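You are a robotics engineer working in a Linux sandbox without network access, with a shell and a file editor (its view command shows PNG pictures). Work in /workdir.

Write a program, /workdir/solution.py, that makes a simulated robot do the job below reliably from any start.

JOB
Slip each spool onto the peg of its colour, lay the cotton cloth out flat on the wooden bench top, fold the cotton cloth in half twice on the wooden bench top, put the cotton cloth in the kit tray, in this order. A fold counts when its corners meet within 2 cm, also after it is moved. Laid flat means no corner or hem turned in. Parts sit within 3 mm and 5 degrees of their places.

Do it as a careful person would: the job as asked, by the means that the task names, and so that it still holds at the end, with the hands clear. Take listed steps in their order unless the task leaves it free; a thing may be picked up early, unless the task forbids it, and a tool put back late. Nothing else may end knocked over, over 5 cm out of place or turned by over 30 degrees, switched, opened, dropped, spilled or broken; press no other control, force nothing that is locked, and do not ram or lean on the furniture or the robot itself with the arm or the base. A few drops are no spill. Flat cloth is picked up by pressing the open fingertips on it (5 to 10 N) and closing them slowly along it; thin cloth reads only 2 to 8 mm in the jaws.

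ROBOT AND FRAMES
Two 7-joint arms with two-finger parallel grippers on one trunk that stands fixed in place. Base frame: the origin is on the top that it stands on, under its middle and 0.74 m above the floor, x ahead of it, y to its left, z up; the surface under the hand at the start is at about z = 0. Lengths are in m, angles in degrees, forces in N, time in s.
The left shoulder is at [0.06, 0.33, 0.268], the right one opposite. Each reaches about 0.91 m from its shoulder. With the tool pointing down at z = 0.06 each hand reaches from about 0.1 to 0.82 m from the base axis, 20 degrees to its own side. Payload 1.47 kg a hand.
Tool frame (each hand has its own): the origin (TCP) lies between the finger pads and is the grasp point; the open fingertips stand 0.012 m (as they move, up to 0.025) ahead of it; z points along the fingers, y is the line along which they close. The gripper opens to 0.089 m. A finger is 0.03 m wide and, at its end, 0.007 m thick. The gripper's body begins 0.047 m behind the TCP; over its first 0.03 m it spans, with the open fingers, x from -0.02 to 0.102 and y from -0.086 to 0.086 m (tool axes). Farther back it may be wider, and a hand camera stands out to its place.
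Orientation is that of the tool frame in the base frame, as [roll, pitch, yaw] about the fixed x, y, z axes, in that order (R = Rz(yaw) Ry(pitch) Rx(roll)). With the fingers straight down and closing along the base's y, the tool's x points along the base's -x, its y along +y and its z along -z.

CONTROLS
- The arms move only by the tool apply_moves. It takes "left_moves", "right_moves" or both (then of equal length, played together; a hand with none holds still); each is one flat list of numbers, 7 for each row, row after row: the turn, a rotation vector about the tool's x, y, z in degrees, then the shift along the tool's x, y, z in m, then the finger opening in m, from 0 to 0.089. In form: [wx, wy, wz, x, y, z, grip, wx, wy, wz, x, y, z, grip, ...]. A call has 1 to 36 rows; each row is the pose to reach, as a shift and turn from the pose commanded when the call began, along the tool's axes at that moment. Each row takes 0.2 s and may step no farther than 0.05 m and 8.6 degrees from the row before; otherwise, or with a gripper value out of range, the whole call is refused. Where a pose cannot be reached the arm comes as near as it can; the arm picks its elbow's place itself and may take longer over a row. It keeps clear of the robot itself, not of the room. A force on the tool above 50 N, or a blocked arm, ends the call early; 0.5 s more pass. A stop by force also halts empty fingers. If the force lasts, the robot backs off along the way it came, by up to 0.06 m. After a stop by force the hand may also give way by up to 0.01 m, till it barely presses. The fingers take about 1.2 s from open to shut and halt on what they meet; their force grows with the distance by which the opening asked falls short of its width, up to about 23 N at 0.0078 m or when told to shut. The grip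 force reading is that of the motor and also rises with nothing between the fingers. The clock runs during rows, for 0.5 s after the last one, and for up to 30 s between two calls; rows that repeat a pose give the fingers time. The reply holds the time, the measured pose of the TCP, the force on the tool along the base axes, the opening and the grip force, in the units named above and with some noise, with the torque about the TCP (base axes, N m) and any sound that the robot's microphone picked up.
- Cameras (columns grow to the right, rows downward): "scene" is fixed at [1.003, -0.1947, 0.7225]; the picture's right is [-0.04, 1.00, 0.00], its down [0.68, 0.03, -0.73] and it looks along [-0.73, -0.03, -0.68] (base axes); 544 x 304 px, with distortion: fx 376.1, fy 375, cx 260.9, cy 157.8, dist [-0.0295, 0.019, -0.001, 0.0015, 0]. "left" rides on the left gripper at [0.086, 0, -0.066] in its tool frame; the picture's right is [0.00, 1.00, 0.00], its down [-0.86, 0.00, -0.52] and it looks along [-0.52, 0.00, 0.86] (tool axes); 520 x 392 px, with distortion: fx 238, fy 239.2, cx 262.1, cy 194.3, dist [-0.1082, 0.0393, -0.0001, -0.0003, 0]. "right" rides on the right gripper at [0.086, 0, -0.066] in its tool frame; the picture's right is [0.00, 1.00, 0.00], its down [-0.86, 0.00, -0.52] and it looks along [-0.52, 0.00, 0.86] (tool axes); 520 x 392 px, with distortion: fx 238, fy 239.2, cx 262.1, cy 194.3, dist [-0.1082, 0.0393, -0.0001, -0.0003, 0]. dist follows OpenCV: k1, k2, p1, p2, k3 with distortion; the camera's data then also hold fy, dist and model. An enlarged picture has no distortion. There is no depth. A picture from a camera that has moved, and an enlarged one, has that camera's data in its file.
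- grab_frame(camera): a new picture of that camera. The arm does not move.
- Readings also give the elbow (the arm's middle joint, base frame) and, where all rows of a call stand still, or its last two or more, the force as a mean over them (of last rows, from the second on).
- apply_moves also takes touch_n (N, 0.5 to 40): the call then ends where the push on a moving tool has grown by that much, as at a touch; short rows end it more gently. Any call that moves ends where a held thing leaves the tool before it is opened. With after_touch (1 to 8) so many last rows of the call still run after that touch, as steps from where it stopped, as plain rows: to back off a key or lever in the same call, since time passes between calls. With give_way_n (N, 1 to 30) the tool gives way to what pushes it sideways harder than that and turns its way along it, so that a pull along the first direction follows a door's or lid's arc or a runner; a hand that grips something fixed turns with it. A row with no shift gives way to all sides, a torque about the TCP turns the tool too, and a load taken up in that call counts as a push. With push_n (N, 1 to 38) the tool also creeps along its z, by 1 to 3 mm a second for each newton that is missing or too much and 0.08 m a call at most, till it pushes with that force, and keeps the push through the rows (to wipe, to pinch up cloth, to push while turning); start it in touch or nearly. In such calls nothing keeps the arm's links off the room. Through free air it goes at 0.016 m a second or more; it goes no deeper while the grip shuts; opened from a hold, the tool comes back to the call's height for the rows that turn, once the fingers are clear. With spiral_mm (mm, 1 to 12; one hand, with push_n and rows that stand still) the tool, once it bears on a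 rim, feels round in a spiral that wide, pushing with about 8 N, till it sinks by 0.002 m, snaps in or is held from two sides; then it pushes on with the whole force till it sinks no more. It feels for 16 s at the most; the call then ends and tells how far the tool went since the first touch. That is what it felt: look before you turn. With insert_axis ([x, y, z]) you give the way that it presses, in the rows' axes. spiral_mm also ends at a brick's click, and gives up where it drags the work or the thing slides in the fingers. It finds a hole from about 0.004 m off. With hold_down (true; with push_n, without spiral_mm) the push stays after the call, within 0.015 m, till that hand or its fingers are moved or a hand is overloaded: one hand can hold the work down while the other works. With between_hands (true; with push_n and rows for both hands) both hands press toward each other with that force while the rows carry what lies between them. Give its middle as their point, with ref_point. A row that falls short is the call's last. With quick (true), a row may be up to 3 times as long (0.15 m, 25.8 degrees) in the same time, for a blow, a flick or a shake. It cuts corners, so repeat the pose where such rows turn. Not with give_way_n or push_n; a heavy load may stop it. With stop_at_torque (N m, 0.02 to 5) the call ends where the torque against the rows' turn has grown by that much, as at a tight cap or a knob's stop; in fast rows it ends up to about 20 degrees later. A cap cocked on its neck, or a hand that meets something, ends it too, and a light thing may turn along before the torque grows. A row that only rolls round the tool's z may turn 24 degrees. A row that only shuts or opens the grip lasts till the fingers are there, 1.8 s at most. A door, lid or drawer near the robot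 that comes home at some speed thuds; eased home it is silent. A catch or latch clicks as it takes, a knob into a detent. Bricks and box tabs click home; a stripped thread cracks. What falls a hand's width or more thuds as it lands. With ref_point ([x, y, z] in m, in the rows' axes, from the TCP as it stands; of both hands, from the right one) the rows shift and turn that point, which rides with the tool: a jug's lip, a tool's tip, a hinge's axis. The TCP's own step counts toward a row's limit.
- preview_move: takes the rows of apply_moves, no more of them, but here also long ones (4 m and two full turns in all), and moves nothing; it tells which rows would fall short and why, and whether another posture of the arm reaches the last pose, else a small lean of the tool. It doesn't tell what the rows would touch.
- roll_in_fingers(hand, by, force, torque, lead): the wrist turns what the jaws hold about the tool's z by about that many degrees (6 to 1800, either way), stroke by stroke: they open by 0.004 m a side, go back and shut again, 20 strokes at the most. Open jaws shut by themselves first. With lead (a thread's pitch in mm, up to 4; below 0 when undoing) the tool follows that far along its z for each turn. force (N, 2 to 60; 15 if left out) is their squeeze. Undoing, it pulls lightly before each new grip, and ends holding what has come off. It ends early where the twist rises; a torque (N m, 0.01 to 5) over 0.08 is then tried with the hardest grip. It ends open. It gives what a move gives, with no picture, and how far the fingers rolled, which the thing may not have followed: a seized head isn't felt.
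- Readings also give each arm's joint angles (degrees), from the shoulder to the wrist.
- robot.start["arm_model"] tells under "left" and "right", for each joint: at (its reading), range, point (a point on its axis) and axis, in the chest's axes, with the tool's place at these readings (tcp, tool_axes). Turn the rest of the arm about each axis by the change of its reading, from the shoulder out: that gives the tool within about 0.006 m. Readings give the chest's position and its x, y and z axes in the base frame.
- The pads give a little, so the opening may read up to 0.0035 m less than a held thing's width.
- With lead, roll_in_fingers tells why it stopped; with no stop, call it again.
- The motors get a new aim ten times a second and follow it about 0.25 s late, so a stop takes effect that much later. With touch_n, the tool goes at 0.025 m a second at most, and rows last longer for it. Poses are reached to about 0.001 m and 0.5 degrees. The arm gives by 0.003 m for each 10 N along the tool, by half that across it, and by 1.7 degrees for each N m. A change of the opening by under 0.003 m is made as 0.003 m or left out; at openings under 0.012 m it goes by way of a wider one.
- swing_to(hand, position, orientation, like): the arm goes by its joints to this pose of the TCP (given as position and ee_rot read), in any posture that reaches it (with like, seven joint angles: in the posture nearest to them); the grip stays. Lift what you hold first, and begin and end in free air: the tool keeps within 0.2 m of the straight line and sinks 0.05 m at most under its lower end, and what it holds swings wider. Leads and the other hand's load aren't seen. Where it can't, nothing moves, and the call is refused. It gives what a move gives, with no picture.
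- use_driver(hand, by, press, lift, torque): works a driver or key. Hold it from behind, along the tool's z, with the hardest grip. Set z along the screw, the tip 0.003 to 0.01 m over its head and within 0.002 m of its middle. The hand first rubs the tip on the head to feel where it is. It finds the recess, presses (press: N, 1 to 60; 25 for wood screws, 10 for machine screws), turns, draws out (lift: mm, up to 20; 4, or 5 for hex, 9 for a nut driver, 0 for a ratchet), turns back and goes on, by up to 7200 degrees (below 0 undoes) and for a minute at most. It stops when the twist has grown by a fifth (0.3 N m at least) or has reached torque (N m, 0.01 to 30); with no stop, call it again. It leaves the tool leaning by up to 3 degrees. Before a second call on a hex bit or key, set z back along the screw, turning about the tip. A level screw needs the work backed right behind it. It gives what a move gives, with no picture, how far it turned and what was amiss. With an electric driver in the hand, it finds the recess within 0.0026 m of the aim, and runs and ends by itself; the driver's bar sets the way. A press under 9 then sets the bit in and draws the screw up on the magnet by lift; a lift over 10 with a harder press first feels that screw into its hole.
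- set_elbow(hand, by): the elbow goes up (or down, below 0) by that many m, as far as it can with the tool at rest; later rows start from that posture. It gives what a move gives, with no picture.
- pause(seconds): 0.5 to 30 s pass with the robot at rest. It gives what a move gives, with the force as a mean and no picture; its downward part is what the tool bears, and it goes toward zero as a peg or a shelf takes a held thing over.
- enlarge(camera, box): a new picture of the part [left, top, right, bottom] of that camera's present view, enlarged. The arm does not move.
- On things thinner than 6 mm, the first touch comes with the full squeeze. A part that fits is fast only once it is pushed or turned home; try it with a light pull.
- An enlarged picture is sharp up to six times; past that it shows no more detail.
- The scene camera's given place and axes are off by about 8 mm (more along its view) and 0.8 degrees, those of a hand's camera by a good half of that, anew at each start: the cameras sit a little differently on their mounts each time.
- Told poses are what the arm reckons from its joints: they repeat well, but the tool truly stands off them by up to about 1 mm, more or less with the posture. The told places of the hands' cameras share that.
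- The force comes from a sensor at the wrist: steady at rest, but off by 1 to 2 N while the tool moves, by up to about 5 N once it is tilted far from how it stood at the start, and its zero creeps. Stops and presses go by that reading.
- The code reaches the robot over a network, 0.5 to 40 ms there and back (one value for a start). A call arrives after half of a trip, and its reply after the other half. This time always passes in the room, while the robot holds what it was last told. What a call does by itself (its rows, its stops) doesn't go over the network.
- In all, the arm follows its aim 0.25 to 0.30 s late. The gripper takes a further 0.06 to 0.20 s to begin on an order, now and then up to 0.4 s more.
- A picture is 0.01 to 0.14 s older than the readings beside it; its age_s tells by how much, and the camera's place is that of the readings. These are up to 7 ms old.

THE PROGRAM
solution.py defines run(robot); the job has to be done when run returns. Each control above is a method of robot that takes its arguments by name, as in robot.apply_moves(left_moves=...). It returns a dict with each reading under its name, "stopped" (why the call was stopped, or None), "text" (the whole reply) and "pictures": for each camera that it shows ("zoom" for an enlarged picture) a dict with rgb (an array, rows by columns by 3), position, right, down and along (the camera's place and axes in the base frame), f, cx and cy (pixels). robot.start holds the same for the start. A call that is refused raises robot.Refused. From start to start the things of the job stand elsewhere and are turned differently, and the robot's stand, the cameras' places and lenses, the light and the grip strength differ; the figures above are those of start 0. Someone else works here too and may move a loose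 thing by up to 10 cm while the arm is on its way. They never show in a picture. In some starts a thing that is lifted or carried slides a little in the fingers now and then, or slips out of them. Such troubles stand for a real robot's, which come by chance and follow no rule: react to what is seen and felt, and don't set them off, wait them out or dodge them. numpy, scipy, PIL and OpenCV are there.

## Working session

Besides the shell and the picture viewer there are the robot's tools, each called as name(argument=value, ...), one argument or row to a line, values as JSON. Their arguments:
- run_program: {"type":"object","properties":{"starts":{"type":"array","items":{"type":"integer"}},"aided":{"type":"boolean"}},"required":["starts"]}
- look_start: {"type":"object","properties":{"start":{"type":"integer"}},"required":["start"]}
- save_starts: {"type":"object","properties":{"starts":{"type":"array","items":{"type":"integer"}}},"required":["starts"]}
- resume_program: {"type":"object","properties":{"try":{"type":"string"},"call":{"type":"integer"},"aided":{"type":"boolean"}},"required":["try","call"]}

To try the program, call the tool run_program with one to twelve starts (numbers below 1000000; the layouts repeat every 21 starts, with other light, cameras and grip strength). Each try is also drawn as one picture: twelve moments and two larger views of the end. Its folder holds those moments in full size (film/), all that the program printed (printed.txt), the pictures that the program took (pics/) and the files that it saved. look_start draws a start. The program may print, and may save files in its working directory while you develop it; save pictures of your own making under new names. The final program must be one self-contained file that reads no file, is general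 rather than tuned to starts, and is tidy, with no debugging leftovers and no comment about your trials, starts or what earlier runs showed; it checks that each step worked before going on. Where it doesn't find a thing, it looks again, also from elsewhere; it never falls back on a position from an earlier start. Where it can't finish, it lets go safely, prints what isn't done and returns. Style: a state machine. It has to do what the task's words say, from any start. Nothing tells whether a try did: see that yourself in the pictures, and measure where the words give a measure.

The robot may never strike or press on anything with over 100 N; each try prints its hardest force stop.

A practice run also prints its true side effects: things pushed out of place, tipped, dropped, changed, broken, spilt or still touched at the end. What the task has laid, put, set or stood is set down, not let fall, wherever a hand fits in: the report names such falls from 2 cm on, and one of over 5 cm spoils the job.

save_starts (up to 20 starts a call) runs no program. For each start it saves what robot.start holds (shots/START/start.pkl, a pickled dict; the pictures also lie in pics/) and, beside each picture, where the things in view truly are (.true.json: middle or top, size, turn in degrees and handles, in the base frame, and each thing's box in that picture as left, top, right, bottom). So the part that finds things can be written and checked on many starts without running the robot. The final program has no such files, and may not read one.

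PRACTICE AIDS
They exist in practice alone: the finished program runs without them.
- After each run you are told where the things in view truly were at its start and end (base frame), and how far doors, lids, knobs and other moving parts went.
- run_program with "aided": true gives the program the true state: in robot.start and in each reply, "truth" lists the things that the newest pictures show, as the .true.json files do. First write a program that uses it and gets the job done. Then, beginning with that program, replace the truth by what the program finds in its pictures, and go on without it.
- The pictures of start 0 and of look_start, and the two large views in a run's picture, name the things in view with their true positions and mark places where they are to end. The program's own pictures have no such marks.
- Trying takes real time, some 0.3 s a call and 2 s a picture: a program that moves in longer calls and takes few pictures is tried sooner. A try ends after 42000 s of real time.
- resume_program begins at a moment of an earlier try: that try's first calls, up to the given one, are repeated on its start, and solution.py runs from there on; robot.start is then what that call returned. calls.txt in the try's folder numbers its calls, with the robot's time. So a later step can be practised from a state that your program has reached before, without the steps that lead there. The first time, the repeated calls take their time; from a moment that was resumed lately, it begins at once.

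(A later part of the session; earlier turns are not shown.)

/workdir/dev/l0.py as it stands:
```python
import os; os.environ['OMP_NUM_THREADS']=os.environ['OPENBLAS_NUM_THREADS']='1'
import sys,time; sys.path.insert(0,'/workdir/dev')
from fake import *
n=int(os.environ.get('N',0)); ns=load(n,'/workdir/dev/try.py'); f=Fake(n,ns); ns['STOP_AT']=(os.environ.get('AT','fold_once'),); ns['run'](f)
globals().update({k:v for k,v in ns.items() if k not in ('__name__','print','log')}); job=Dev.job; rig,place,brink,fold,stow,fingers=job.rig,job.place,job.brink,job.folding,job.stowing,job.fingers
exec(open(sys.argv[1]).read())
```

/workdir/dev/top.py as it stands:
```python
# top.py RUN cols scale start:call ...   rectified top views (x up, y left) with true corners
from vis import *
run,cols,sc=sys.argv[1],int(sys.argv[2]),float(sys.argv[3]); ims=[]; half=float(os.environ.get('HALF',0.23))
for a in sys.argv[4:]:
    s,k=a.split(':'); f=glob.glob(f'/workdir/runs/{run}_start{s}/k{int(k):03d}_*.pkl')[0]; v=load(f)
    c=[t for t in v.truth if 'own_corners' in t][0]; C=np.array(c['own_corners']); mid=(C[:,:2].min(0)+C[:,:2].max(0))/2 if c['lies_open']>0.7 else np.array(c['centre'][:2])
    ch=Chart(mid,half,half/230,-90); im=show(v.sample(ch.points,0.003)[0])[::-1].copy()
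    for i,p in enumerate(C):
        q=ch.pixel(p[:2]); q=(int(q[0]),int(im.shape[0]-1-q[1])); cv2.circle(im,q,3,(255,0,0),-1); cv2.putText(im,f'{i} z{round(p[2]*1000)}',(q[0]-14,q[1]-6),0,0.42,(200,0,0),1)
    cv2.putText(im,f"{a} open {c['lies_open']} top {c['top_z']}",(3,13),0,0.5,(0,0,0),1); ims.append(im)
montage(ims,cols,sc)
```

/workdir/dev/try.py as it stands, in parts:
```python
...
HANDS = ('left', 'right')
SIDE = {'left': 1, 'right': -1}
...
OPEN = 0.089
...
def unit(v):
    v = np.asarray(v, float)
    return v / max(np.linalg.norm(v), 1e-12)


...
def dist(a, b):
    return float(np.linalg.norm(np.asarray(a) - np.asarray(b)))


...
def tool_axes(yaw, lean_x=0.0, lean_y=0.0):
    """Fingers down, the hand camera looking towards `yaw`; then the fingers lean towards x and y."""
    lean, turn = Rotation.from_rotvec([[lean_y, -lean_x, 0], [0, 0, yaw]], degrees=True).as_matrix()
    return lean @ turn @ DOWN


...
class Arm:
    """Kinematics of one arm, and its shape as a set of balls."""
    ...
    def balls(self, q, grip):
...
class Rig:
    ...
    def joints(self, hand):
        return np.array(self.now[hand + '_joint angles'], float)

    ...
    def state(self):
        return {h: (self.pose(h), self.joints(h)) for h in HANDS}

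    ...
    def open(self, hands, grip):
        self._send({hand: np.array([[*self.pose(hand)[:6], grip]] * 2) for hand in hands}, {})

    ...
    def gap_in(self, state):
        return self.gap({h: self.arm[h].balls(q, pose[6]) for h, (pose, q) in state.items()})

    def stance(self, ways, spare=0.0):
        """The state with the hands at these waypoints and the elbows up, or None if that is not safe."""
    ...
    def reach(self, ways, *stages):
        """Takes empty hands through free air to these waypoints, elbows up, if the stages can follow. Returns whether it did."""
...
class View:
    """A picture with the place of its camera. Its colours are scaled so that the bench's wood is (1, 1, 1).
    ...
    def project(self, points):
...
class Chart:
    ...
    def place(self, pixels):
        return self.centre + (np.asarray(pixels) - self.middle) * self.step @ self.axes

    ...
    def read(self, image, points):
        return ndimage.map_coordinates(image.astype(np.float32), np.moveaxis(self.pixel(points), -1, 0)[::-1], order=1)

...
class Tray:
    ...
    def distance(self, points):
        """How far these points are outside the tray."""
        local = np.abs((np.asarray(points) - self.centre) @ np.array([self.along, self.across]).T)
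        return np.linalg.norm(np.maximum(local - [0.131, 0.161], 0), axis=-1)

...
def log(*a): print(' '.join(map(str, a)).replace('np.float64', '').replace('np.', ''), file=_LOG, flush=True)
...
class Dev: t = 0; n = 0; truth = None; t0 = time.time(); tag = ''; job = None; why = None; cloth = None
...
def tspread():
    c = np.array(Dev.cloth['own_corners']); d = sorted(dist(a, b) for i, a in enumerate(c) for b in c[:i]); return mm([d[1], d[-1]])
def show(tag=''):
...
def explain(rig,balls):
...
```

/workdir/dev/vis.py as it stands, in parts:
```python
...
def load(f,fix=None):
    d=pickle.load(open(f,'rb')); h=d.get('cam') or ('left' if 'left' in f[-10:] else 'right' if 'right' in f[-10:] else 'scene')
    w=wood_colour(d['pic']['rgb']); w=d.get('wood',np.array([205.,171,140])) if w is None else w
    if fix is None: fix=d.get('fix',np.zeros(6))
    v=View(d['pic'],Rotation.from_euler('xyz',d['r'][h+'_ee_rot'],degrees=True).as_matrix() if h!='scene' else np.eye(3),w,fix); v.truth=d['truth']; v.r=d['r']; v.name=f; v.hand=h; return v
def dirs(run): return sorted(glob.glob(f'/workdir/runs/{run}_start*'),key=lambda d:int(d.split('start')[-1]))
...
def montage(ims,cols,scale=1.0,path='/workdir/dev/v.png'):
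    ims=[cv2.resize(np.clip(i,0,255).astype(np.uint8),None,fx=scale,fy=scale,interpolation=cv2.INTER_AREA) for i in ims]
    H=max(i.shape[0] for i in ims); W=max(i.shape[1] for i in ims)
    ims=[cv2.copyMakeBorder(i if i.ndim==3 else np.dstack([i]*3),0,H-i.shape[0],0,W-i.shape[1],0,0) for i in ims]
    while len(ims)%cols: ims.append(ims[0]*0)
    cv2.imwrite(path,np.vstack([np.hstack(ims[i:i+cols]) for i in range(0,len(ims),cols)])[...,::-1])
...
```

```bash
cd /workdir; cat > /tmp/s.py <<'EOF'
print=__builtins__.print if hasattr(__builtins__,'print') else __builtins__['print']
for x,y,z,turn,lean in place.SURVEY:
    ways={h: dict(p=[x, y * SIDE[h], z], yaw=180 + turn * SIDE[h], lean=(lean, 0), grip=OPEN, ease=True) for h in HANDS}
    g=rig.stance(ways); print('stance',bool(g), rig.gap_in(rig.state()), explain(rig,{h:rig.arm[h].balls(rig.joints(h),OPEN) for h in HANDS}))
    Dev.why=None; print(rig.reach(ways),Dev.why)
EOF
N=70 AT=survey python3 dev/l0.py /tmp/s.py
cat > /tmp/s2.py <<'EOF'
print=__builtins__.print if hasattr(__builtins__,'print') else __builtins__['print']
for ql,qr in (([-84, 2, 38, 131, 14, 90, -74],[56, 23, 22, 112, -29, 26, 122]),([-84, 5, 38, 133, 13, 86, -74],[56, 23, 23, 112, -29, 26, 123]),([-70, 15, 26, 140, 12, 69, -74],[62, 37, 14, 105, -39, 18, 130])):
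    b={'left':rig.arm['left'].balls(np.array(ql,float),0.018),'right':rig.arm['right'].balls(np.array(qr,float),0.018)}
    R=Arm.RADII; D=spatial.distance.cdist(b['left'],b['right'])-R[:,None]-R
    print([(tuple(int(i) for i in np.unravel_index(k,D.shape)),round(D.ravel()[k]*1000)) for k in np.argsort(D.ravel())[:6]])
EOF
N=66 AT=survey python3 dev/l0.py /tmp/s2.py; grep -l "near the other arm" runs/03[4-7]*/log.txt; grep -h "STOP" runs/03[5-7]*/log.txt | sed 's/.*STOP//' | sed 's/[0-9.]\+/N/g' | cut -c1-100 | sort | uniq -c
```

```text
stance True -0.022131611980424522 rack-22
False rack-36
stance True -0.022131611980424522 rack-22
False rack-36
stance True -0.022131611980424522 rack-22
True rack-5
stance True 0.022872679286065276 rack23
True None
[((2, 20), 33), ((2, 16), 49), ((1, 20), 57), ((2, 18), 57), ((2, 14), 58), ((2, 17), 59)]
[((2, 20), 24), ((2, 16), 41), ((2, 18), 47), ((1, 20), 51), ((2, 17), 52), ((2, 14), 52)]
[((1, 20), 30), ((2, 14), 48), ((2, 12), 48), ((1, 16), 53), ((1, 17), 55), ((1, 18), 59)]
runs/037_start66/log.txt
      4  stopped in row N (left hand): it sank and bears again, or is held from two sides; the commanded pos
      1  stopped in row N (left hand): the arm was blocked (arm near the other arm); the commanded pose is n
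    302  stopped in row N (left hand): the force on the tool changed by as much as was asked; the commanded 
      6  stopped in row N (left hand): the held thing left the tool; the commanded pose is now the measured 
     35  stopped in row N (right hand): the force on the tool changed by as much as was asked; the commanded
      2  stopped in row N (right hand): the force on the tool passed its limit at N N (the readings are from
      4  stopped in row N (right hand): the held thing left the tool; the commanded pose is now the measured
```

View /workdir/runs/037_start66/film.png

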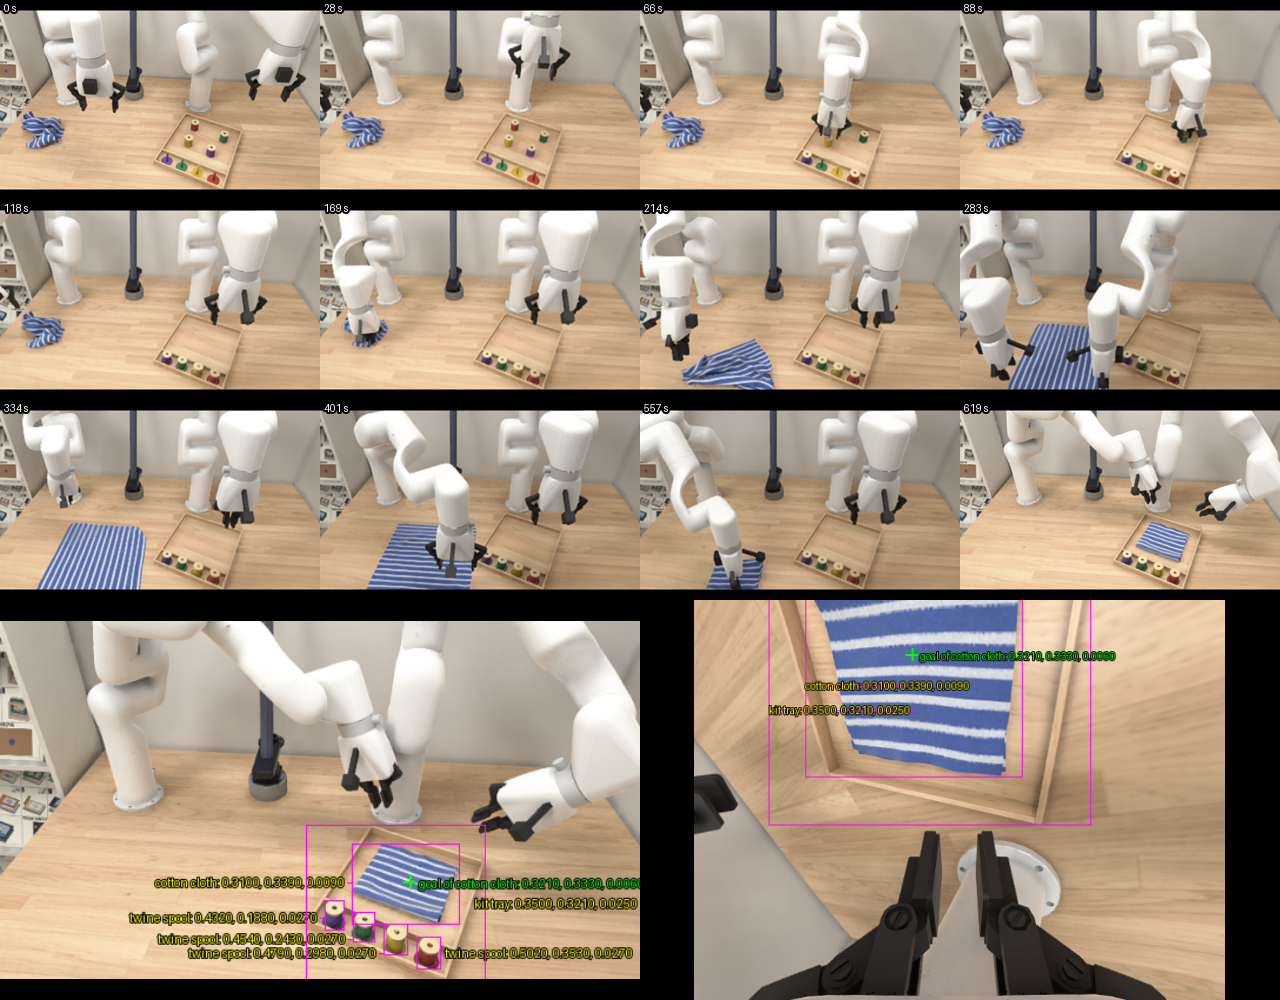

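View /workdir/runs/037_start63/film.png

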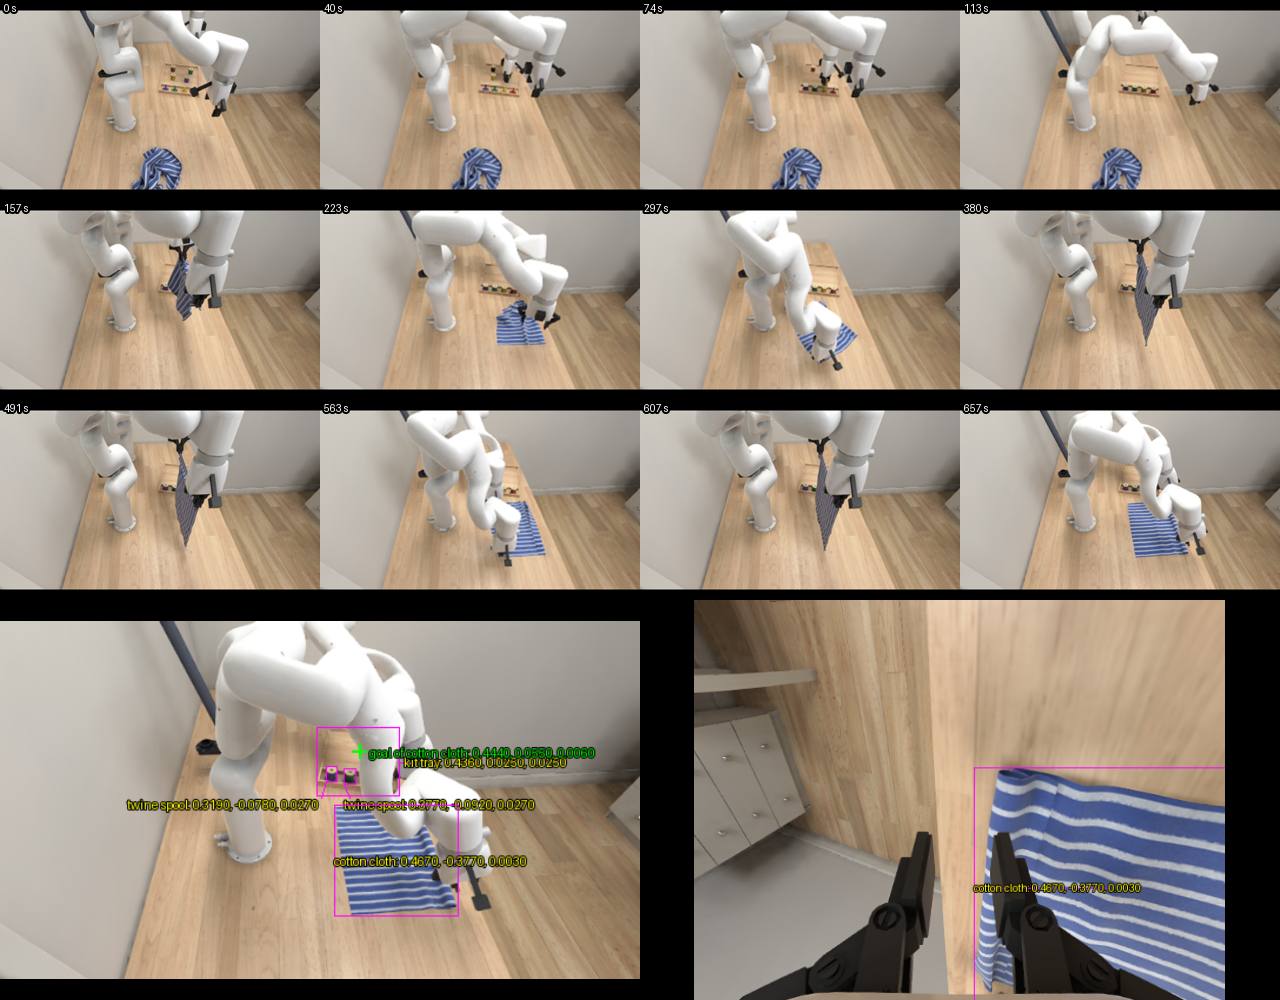

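```bash
cd /workdir; python3 - <<'EOF'
import pickle,glob,numpy as np
for n in sorted(int(f.split('/')[-2]) for f in glob.glob('/workdir/shots/*/start.pkl')):
    s=pickle.load(open(f'/workdir/shots/{n}/start.pkl','rb')); c=s['pictures']['scene']
    print(n,n%21,np.round(c['position'],2),np.round(c['along'],2),round(c['f']),end=' | ' if n%2==0 else '\n')
EOF
cd dev; cat vis.py | head -40; python3 - <<'EOF'
from vis import *
fs=sorted(glob.glob('/workdir/runs/037_start63/k*hang*.pkl'))
ims=[]
for f in fs[:12]:
    d=pickle.load(open(f,'rb')); v=View(d['pic'],np.eye(3),d['wood']); im=d['pic']['rgb'].copy(); l,r=d['tips']
    for p in (l,r):
        for z in np.arange(p[2],0,-0.05):
            q=v.project([p[0],p[1],z]); cv2.circle(im,(int(q[0]),int(q[1])),1,(255,0,0),-1)
    c=[t for t in d['truth'] if 'own_corners' in t][0]
    im=im[20:300,180:400].copy(); cv2.putText(im,str([round(p[2]*1000) for p in c['own_corners']]),(3,13),0,0.45,(0,0,0),1); ims.append(im)
montage(ims,6,1.4)
EOF
```

```text
0 0 [ 1.   -0.19  0.72] [-0.73 -0.03 -0.68] 376 | 1 1 [ 1.   -0.27  0.68] [-0.77  0.31 -0.55] 394
2 2 [ 1.09 -0.17  0.73] [-0.78  0.21 -0.59] 408 | 3 3 [0.8  0.03 0.97] [-0.56 -0.   -0.83] 408
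4 4 [ 0.91 -0.25  0.87] [-0.63  0.25 -0.73] 382 | 5 5 [0.87 0.36 0.82] [-0.64 -0.26 -0.73] 368
6 6 [ 1.21 -0.37  0.99] [-0.72  0.29 -0.63] 408 | 7 7 [ 1.02 -0.06  1.21] [-0.58  0.01 -0.82] 408
8 8 [ 1.05 -0.08  0.7 ] [-0.8   0.09 -0.59] 408 | 9 9 [1.12 0.03 0.74] [-0.8   0.05 -0.6 ] 408
10 10 [ 0.8  -0.31  0.93] [-0.56  0.26 -0.79] 408 | 11 11 [1.22 0.04 1.1 ] [-0.66  0.03 -0.75] 408
12 12 [ 1.15 -0.39  1.02] [-0.67  0.28 -0.69] 408 | 13 13 [1.36 0.04 0.94] [-0.8 -0.  -0.6] 408
14 14 [0.99 0.33 0.78] [-0.72 -0.26 -0.65] 352 | 15 15 [ 0.3  -0.76  0.77] [-0.19  0.68 -0.7 ] 349
16 16 [ 1.08 -0.26  1.22] [-0.56  0.18 -0.81] 408 | 17 17 [ 1.18 -0.28  1.  ] [-0.74  0.16 -0.66] 408
18 18 [ 0.32 -0.77  0.72] [-0.16  0.74 -0.66] 352 | 19 19 [0.82 0.23 0.93] [-0.56 -0.2  -0.8 ] 358
20 20 [1.13 0.06 0.65] [-0.83 -0.03 -0.56] 392 | 21 0 [0.91 0.06 0.77] [-0.66 -0.23 -0.71] 328
22 1 [ 0.94 -0.08  0.83] [-0.7   0.15 -0.7 ] 394 | 23 2 [1.14 0.15 0.66] [-0.83 -0.07 -0.56] 394
24 3 [ 1.39 -0.23  0.82] [-0.84  0.2  -0.5 ] 408 | 25 4 [ 0.87 -0.05  0.95] [-0.58  0.09 -0.81] 401
26 5 [1.05 0.01 1.2 ] [-0.6   0.03 -0.8 ] 408 | 27 6 [1.08 0.11 1.21] [-0.62 -0.04 -0.79] 408
28 7 [ 1.25 -0.16  0.98] [-0.75  0.09 -0.66] 408 | 29 8 [0.86 0.45 0.79] [-0.64 -0.36 -0.68] 384
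30 9 [ 1.08 -0.18  1.26] [-0.56  0.13 -0.82] 408 | 31 10 [ 0.94 -0.28  0.83] [-0.68  0.24 -0.69] 408
32 11 [1.14 0.03 0.63] [-0.84  0.07 -0.54] 408 | 33 12 [ 1.32 -0.81  1.22] [-0.63  0.45 -0.64] 408
34 13 [ 0.93 -0.3   0.82] [-0.68  0.26 -0.68] 408 | 35 14 [ 0.82 -0.21  0.98] [-0.53  0.18 -0.83] 389
36 15 [1.09 0.06 0.64] [-0.85 -0.02 -0.53] 408 | 37 16 [ 0.93 -0.45  0.81] [-0.67  0.43 -0.6 ] 408
38 17 [ 0.93 -0.35  0.75] [-0.69  0.35 -0.63] 368 | 39 18 [ 0.96 -0.28  0.77] [-0.73  0.25 -0.64] 408
40 19 [ 0.96 -0.75  1.01] [-0.57  0.48 -0.67] 408 | 41 20 [1.12 0.   0.69] [-0.8   0.1  -0.59] 408
42 0 [ 0.98 -0.09  0.74] [-0.73 -0.09 -0.68] 334 | 43 1 [ 1.13 -0.35  1.06] [-0.67  0.28 -0.69] 408
44 2 [ 1.11 -0.19  0.67] [-0.81  0.23 -0.55] 408 | 45 3 [ 0.58 -0.75  0.65] [-0.46  0.68 -0.57] 366
46 4 [ 0.82 -0.17  0.96] [-0.54  0.23 -0.81] 408 | 47 5 [ 0.94 -0.06  0.88] [-0.66  0.18 -0.73] 408
63 0 [ 0.18 -0.9   0.75] [ 0.05  0.68 -0.73] 285
64 1 [ 0.92 -0.13  0.85] [-0.68  0.19 -0.71] 396 | 65 2 [ 1.15 -0.04  0.66] [-0.83  0.11 -0.55] 408
66 3 [1.03 0.18 0.72] [-0.8  -0.06 -0.6 ] 408 | 67 4 [ 1.07 -0.04  0.73] [-0.79  0.05 -0.61] 408
68 5 [ 0.79 -0.47  0.77] [-0.6   0.46 -0.65] 408 | 70 7 [1.19 0.15 1.05] [-0.7  -0.13 -0.7 ] 408 | 72 9 [ 1.21 -0.4   1.06] [-0.69  0.3  -0.66] 408 | 73 10 [0.9  0.52 0.71] [-0.66 -0.45 -0.6 ] 363
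75 12 [0.88 0.21 0.87] [-0.64 -0.13 -0.76] 369
78 15 [ 1.01 -0.06  0.72] [-0.78  0.07 -0.62] 408 | 80 17 [ 1.27 -0.25  0.88] [-0.81  0.15 -0.57] 408 | import pickle,glob,sys,os,numpy as np,cv2,time,json
ns={}
exec(''.join(open(f).read() for f in sorted(glob.glob('/workdir/src/*.py'))),ns); globals().update(ns)
np.set_printoptions(precision=3,suppress=True,linewidth=200)
def load(f,fix=None):
    d=pickle.load(open(f,'rb')); h=d.get('cam') or ('left' if 'left' in f[-10:] else 'right' if 'right' in f[-10:] else 'scene')
    w=wood_colour(d['pic']['rgb']); w=d.get('wood',np.array([205.,171,140])) if w is None else w
    if fix is None: fix=d.get('fix',np.zeros(6))
    v=View(d['pic'],Rotation.from_euler('xyz',d['r'][h+'_ee_rot'],degrees=True).as_matrix() if h!='scene' else np.eye(3),w,fix); v.truth=d['truth']; v.r=d['r']; v.name=f; v.hand=h; return v
def dirs(run): return sorted(glob.glob(f'/workdir/runs/{run}_start*'),key=lambda d:int(d.split('start')[-1]))
def show(rgb): return np.ascontiguousarray(np.clip(rgb*[205,171,140],0,255).astype(np.uint8))
def montage(ims,cols,scale=1.0,path='/workdir/dev/v.png'):
    ims=[cv2.resize(np.clip(i,0,255).astype(np.uint8),None,fx=scale,fy=scale,interpolation=cv2.INTER_AREA) for i in ims]
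    H=max(i.shape[0] for i in ims); W=max(i.shape[1] for i in ims)
    ims=[cv2.copyMakeBorder(i if i.ndim==3 else np.dstack([i]*3),0,H-i.shape[0],0,W-i.shape[1],0,0) for i in ims]
    while len(ims)%cols: ims.append(ims[0]*0)
    cv2.imwrite(path,np.vstack([np.hstack(ims[i:i+cols]) for i in range(0,len(ims),cols)])[...,::-1])
if os.path.exists('/workdir/dev/v.png'): os.remove('/workdir/dev/v.png')
```

View /workdir/dev/v.png

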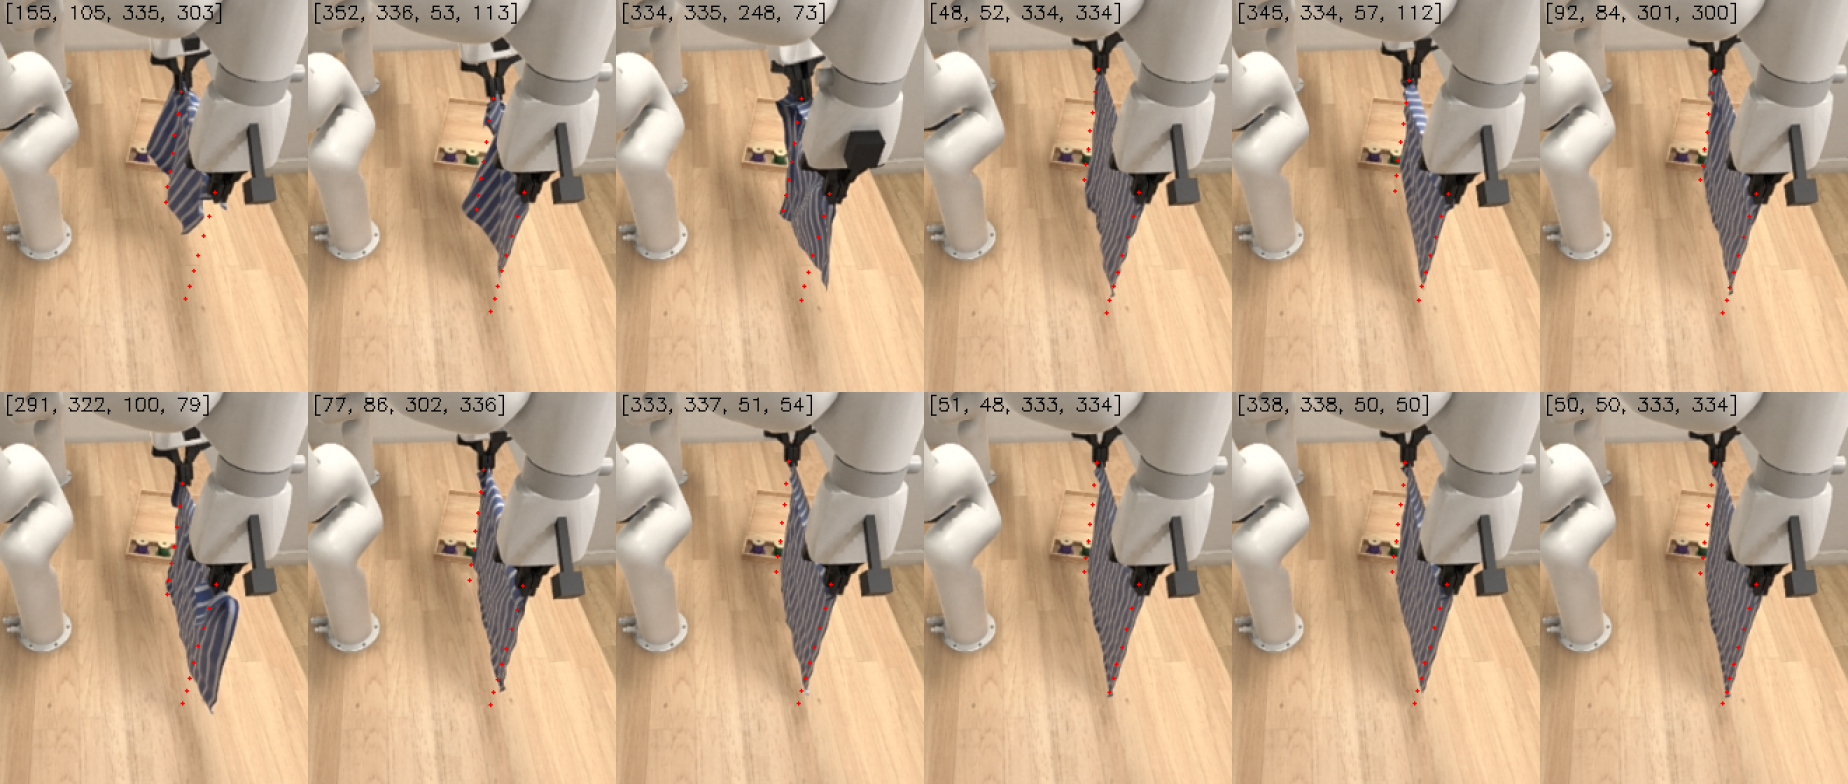

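```bash
cd /workdir/dev; HALF=0.21 python3 top.py 037 4 1.0 75:171 68:176 68:238 78:194 66:155 66:186 66:217 66:282; awk '/^STATE stow/{p=1} p' ../runs/037_start75/log.txt | cut -c1-200 | sed -n 7,20p;  awk '/^STATE stow/{p=1} p' ../runs/037_start67/log.txt | cut -c1-200 | sed -n 7,20p
```

```text
  [161] t=311.1 r p=[0.6416, -0.139, 0.0226] o=[6, -6, 52] F=[-0.8, 3.1, 6.6] w=0.0032 gf=27.5 j=[8, 50, -8, 88, 66, 69, 135]  
CLAMP (True, {'right': [642, -146], 'left': [645, 28]}, [(0.0032, 27.5), (0.0032, 27.5)])
  [162] t=318.9 l p=[0.4961, 0.2726, 0.2536] o=[-149, -7, -46] F=[-0.8, -6.7, -0.4] w=0.0029 gf=28.1 j=[-19, 4, 5, 115, 42, 84, 4]  
  [162] t=318.9 r p=[0.478, 0.1324, 0.2563] o=[132, 4, 24] F=[1.4, 7.1, -0.1] w=0.0032 gf=27.8 j=[28, 16, 18, 100, 13, 46, 85]  
  [163] t=320.0 l p=[0.5007, 0.3322, 0.2574] o=[-150, -8, -46] F=[-2.3, -11.6, -0.1] w=0.0032 gf=27.8 j=[-22, 9, 2, 108, 38, 91, 0]  
  [163] t=320.0 r p=[0.4744, 0.1902, 0.2628] o=[130, 4, 24] F=[2.7, 12.1, -0.2] w=0.0032 gf=28.4 j=[34, 23, 18, 90, 8, 47, 95]  
  [164] t=326.2 l p=[0.3142, 0.3728, 0.0418] o=[170, -8, -46] F=[-2.3, -13.0, 0.2] w=0.0032 gf=28.0 j=[-30, 10, -4, 147, 36, 65, -72]  
  [164] t=326.2 r p=[0.2893, 0.2205, 0.0507] o=[169, 4, 24] F=[3.2, 13.3, -0.3] w=0.0032 gf=28.3 j=[49, 30, 17, 121, -8, 8, 81]  
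  [165] t=329.5 l p=[0.3212, 0.4057, 0.1356] o=[170, -7, -44] F=[-0.1, -0.1, -0.3] w=0.018 gf=0.1 j=[-32, -3, -7, 141, 28, 80, -64]  
  [165] t=329.5 r p=[0.2847, 0.188, 0.1379] o=[169, 4, 23] F=[0.6, 0.1, 0.0] w=0.018 gf=0.1 j=[40, 14, 26, 126, 0, 19, 75]  
STOW ([388, 276], -100, [170.0, -7.0, -44.0])
STATE inspect t 329.5 real 1978
  [166] t=330.3 l p=[0.3216, 0.4053, 0.1604] o=[170, -7, -44] F=[-0.1, 0.3, 0.1] w=0.018 gf=0.1 j=[-32, -6, -8, 140, 27, 84, -62]  
  [167] t=331.0 r p=[0.2852, 0.1876, 0.1601] o=[169, 4, 23] F=[0.3, 0.2, 0.1] w=0.018 gf=0.2 j=[39, 12, 27, 125, 2, 23, 74]  
  [178] t=350.2 r p=[0.6426, -0.1471, 0.0205] o=[6, -5, 52] F=[-1.3, 1.8, 3.8] w=0.0036 gf=28.1 j=[7, 50, -8, 88, 65, 69, 135]  
CLAMP (True, {'right': [646, -152], 'left': [643, 25]}, [(0.0033, 28.6), (0.0036, 28.1)])
  [179] t=358.0 l p=[0.4983, 0.2813, 0.2538] o=[-149, -8, -46] F=[-0.9, -7.8, -0.2] w=0.0033 gf=28.4 j=[-20, 5, 6, 114, 41, 85, 4]  
  [179] t=358.0 r p=[0.4734, 0.1374, 0.2585] o=[132, 4, 24] F=[0.8, 7.5, 0.3] w=0.0033 gf=27.9 j=[27, 16, 19, 100, 12, 46, 86]  
  [180] t=359.7 l p=[0.5031, 0.3975, 0.2582] o=[-153, -10, -45] F=[-2.5, -12.1, -0.1] w=0.0033 gf=27.8 j=[-27, 16, 0, 98, 34, 98, -5]  
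  [180] t=359.7 r p=[0.4702, 0.2516, 0.2627] o=[127, 6, 24] F=[2.3, 11.7, 0.3] w=0.0036 gf=27.4 j=[40, 32, 16, 77, 2, 50, 105]  
  [181] t=365.9 l p=[0.3175, 0.4464, 0.0416] o=[168, -10, -45] F=[-1.7, -10.7, 0.3] w=0.0033 gf=27.6 j=[-38, 17, -5, 136, 27, 71, -75]  
  [181] t=365.9 r p=[0.2854, 0.2884, 0.0499] o=[167, 5, 23] F=[1.8, 10.7, 0.1] w=0.0045 gf=28.1 j=[56, 38, 14, 105, -16, 14, 92]  
  [182] t=369.9 l p=[0.3253, 0.4772, 0.1368] o=[168, -9, -44] F=[0.4, -0.1, 0.2] w=0.018 gf=0.2 j=[-39, 7, -7, 129, 23, 85, -69]  
  [182] t=369.9 r p=[0.2793, 0.2593, 0.1382] o=[167, 5, 22] F=[-0.3, 0.1, 0.4] w=0.018 gf=0.1 j=[50, 24, 20, 110, -10, 24, 88]  
STOW ([387, 344], 77, [168.0, -9.0, -44.0])
STATE inspect t 369.9 real 2297
  [183] t=370.7 l p=[0.3255, 0.4773, 0.1596] o=[168, -9, -44] F=[0.5, 0.0, 0.4] w=0.018 gf=0.1 j=[-39, 4, -7, 128, 22, 89, -68]  
  [184] t=371.4 r p=[0.2789, 0.2582, 0.1601] o=[167, 5, 22] F=[-0.3, 0.2, 0.2] w=0.018 gf=0.1 j=[49, 22, 21, 110, -9, 27, 87]  
```

View /workdir/dev/v.png

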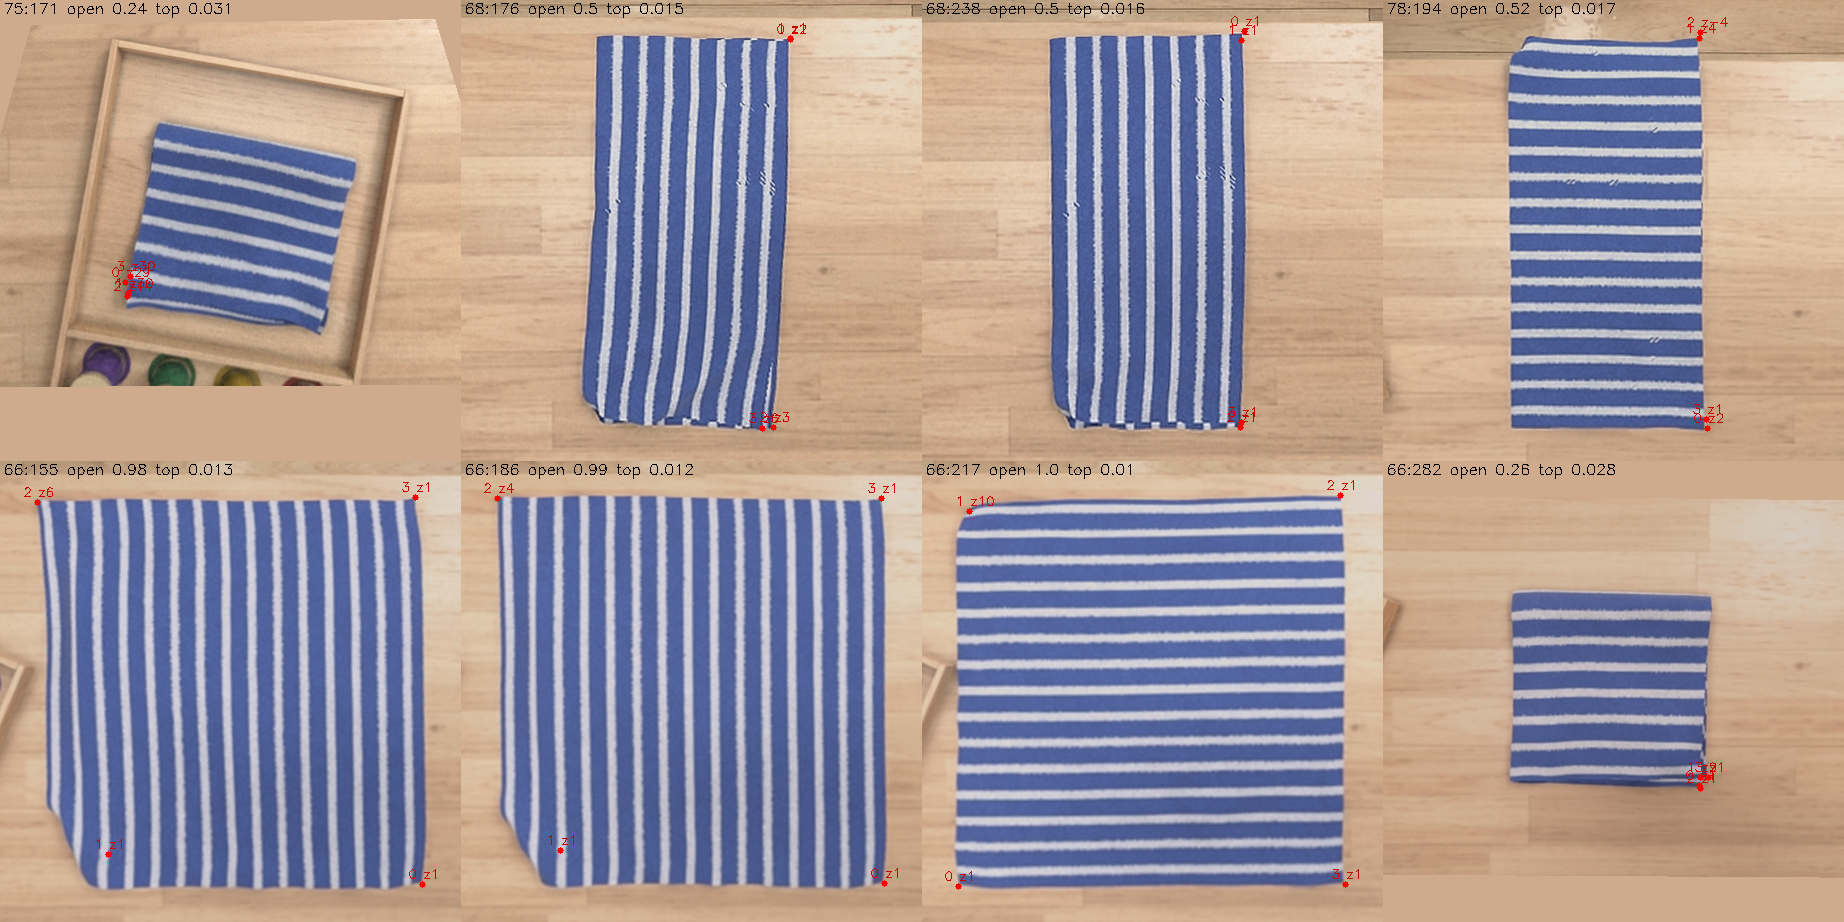

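save_starts(
  starts=[84,85,86,87,88,89,90,91,92,93,94,95,96,97,98,99,100,101,102,103],
)

```text
shots/84: start.pkl, pics/000_scene.true.json, pics/000_right.true.json, pics/000_left.true.json
shots/85: start.pkl, pics/000_scene.true.json, pics/000_right.true.json, pics/000_left.true.json
shots/86: start.pkl, pics/000_scene.true.json, pics/000_right.true.json, pics/000_left.true.json
shots/87: start.pkl, pics/000_scene.true.json, pics/000_right.true.json, pics/000_left.true.json
shots/88: start.pkl, pics/000_scene.true.json, pics/000_right.true.json, pics/000_left.true.json
shots/89: start.pkl, pics/000_scene.true.json, pics/000_right.true.json, pics/000_left.true.json
shots/90: start.pkl, pics/000_scene.true.json, pics/000_right.true.json, pics/000_left.true.json
shots/91: start.pkl, pics/000_scene.true.json, pics/000_right.true.json, pics/000_left.true.json
shots/92: start.pkl, pics/000_scene.true.json, pics/000_right.true.json, pics/000_left.true.json
shots/93: start.pkl, pics/000_scene.true.json, pics/000_right.true.json, pics/000_left.true.json
shots/94: start.pkl, pics/000_scene.true.json, pics/000_right.true.json, pics/000_left.true.json
shots/95: start.pkl, pics/000_scene.true.json, pics/000_right.true.json, pics/000_left.true.json
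shots/96: start.pkl, pics/000_scene.true.json, pics/000_right.true.json, pics/000_left.true.json
shots/97: start.pkl, pics/000_scene.true.json, pics/000_right.true.json, pics/000_left.true.json
shots/98: start.pkl, pics/000_scene.true.json, pics/000_right.true.json, pics/000_left.true.json
shots/99: start.pkl, pics/000_scene.true.json, pics/000_right.true.json, pics/000_left.true.json
shots/100: start.pkl, pics/000_scene.true.json, pics/000_right.true.json, pics/000_left.true.json
shots/101: start.pkl, pics/000_scene.true.json, pics/000_right.true.json, pics/000_left.true.json
shots/102: start.pkl, pics/000_scene.true.json, pics/000_right.true.json, pics/000_left.true.json
shots/103: start.pkl, pics/000_scene.true.json, pics/000_right.true.json, pics/000_left.true.json
```

```bash
cd /workdir
cd dev; python3 - <<'EOF'
from vis import *
import re
def tip(l):
    p=np.array(eval(re.search(r'p=(\[.*?\])',l).group(1))); o=eval(re.search(r'o=(\[.*?\])',l).group(1)); F=np.array(eval(re.search(r'F=(\[.*?\])',l).group(1)))
    return p+0.0245*tool_axes(*o)[:,2],np.hypot(*o[1:]),F
for run in ('035','036','037'):
    for d in dirs(run):
        L=open(d+'/log.txt').read().splitlines()
        for i,l in enumerate(L):
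            if l.startswith('STOW (') :
                j=max(k for k in range(i) if L[k].startswith('CLAMP (True')); rows=[x for x in L[j-2:i] if x.startswith('  [')]; out=[]
                for a,b in zip(rows[::2],rows[1::2]):
                    (p,ta,Fa),(q,tb,Fb)=tip(a),tip(b); u=unit(q-p); out.append(f'{dist(p,q)*1000:.0f}mm {ta:.0f}/{tb:.0f} T{(Fa-Fb)@u/2:.1f}')
                print(run,d.split('start')[1],' | '.join(out[:-1]))
EOF
```

```text
035 27 135mm 52/52 T0.9 | 125mm 34/25 T5.5 | 130mm 35/25 T8.4 | 135mm 35/24 T7.4
035 31 123mm 53/52 T3.5 | 115mm 46/24 T9.3 | 125mm 46/24 T11.9 | 127mm 46/24 T14.1
035 34 124mm 52/52 T0.5 | 118mm 47/25 T7.5 | 124mm 47/24 T10.8 | 132mm 46/24 T10.0
035 35 122mm 53/52 T1.8 | 115mm 46/40 T8.0 | 118mm 46/41 T13.1 | 128mm 46/25 T13.9
035 37 126mm 52/52 T2.1 | 118mm 47/24 T8.6 | 124mm 47/24 T12.5 | 130mm 46/24 T13.4
035 39 137mm 52/52 T1.6 | 127mm 47/24 T5.4 | 132mm 46/24 T8.5 | 139mm 46/24 T7.0
035 40 130mm 52/52 T1.0 | 120mm 46/25 T8.0 | 125mm 46/24 T11.3 | 134mm 46/24 T8.8
035 62 125mm 52/52 T2.4 | 116mm 34/24 T9.2 | 120mm 35/24 T13.9 | 135mm 34/25 T14.2
036 42 128mm 52/52 T1.2 | 120mm 46/25 T5.7 | 123mm 46/25 T8.2 | 133mm 45/24 T7.5
036 43 127mm 52/52 T1.2 | 119mm 46/25 T7.0 | 122mm 46/24 T9.4 | 132mm 45/24 T6.0
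036 49 128mm 52/52 T1.6 | 119mm 47/24 T6.7 | 122mm 46/24 T9.2 | 130mm 46/24 T7.5
036 50 124mm 52/52 T1.3 | 113mm 34/25 T10.6 | 119mm 35/25 T13.4 | 126mm 33/25 T16.1
036 54 125mm 52/52 T2.0 | 115mm 46/24 T6.7 | 121mm 46/25 T9.7 | 127mm 46/25 T8.4
037 64 124mm 52/52 T1.8 | 116mm 46/24 T5.6 | 119mm 46/24 T9.8 | 129mm 46/24 T7.5
037 65 123mm 52/52 T1.3 | 120mm 46/50 T3.5 | 121mm 46/50 T4.8 | 124mm 46/24 T6.1
037 66 126mm 52/52 T1.2 | 119mm 46/24 T6.0 | 123mm 46/25 T8.6 | 128mm 47/24 T8.2
037 67 128mm 52/52 T1.8 | 118mm 47/24 T7.7 | 122mm 46/25 T12.1 | 134mm 46/24 T10.8
037 72 123mm 52/52 T1.9 | 110mm 35/40 T9.8 | 117mm 34/40 T13.6 | 132mm 34/24 T8.5
037 73 129mm 52/52 T0.9 | 120mm 46/25 T6.5 | 122mm 47/24 T9.0 | 132mm 46/24 T8.3
037 75 123mm 52/52 T2.4 | 114mm 47/24 T7.0 | 116mm 47/24 T12.1 | 126mm 47/24 T13.4
037 78 126mm 52/52 T2.7 | 119mm 60/49 T5.5 | 121mm 60/50 T7.4 | 129mm 44/41 T5.2
037 80 121mm 52/52 T1.9 | 112mm 46/24 T6.0 | 115mm 46/24 T10.4 | 125mm 46/24 T10.0
```

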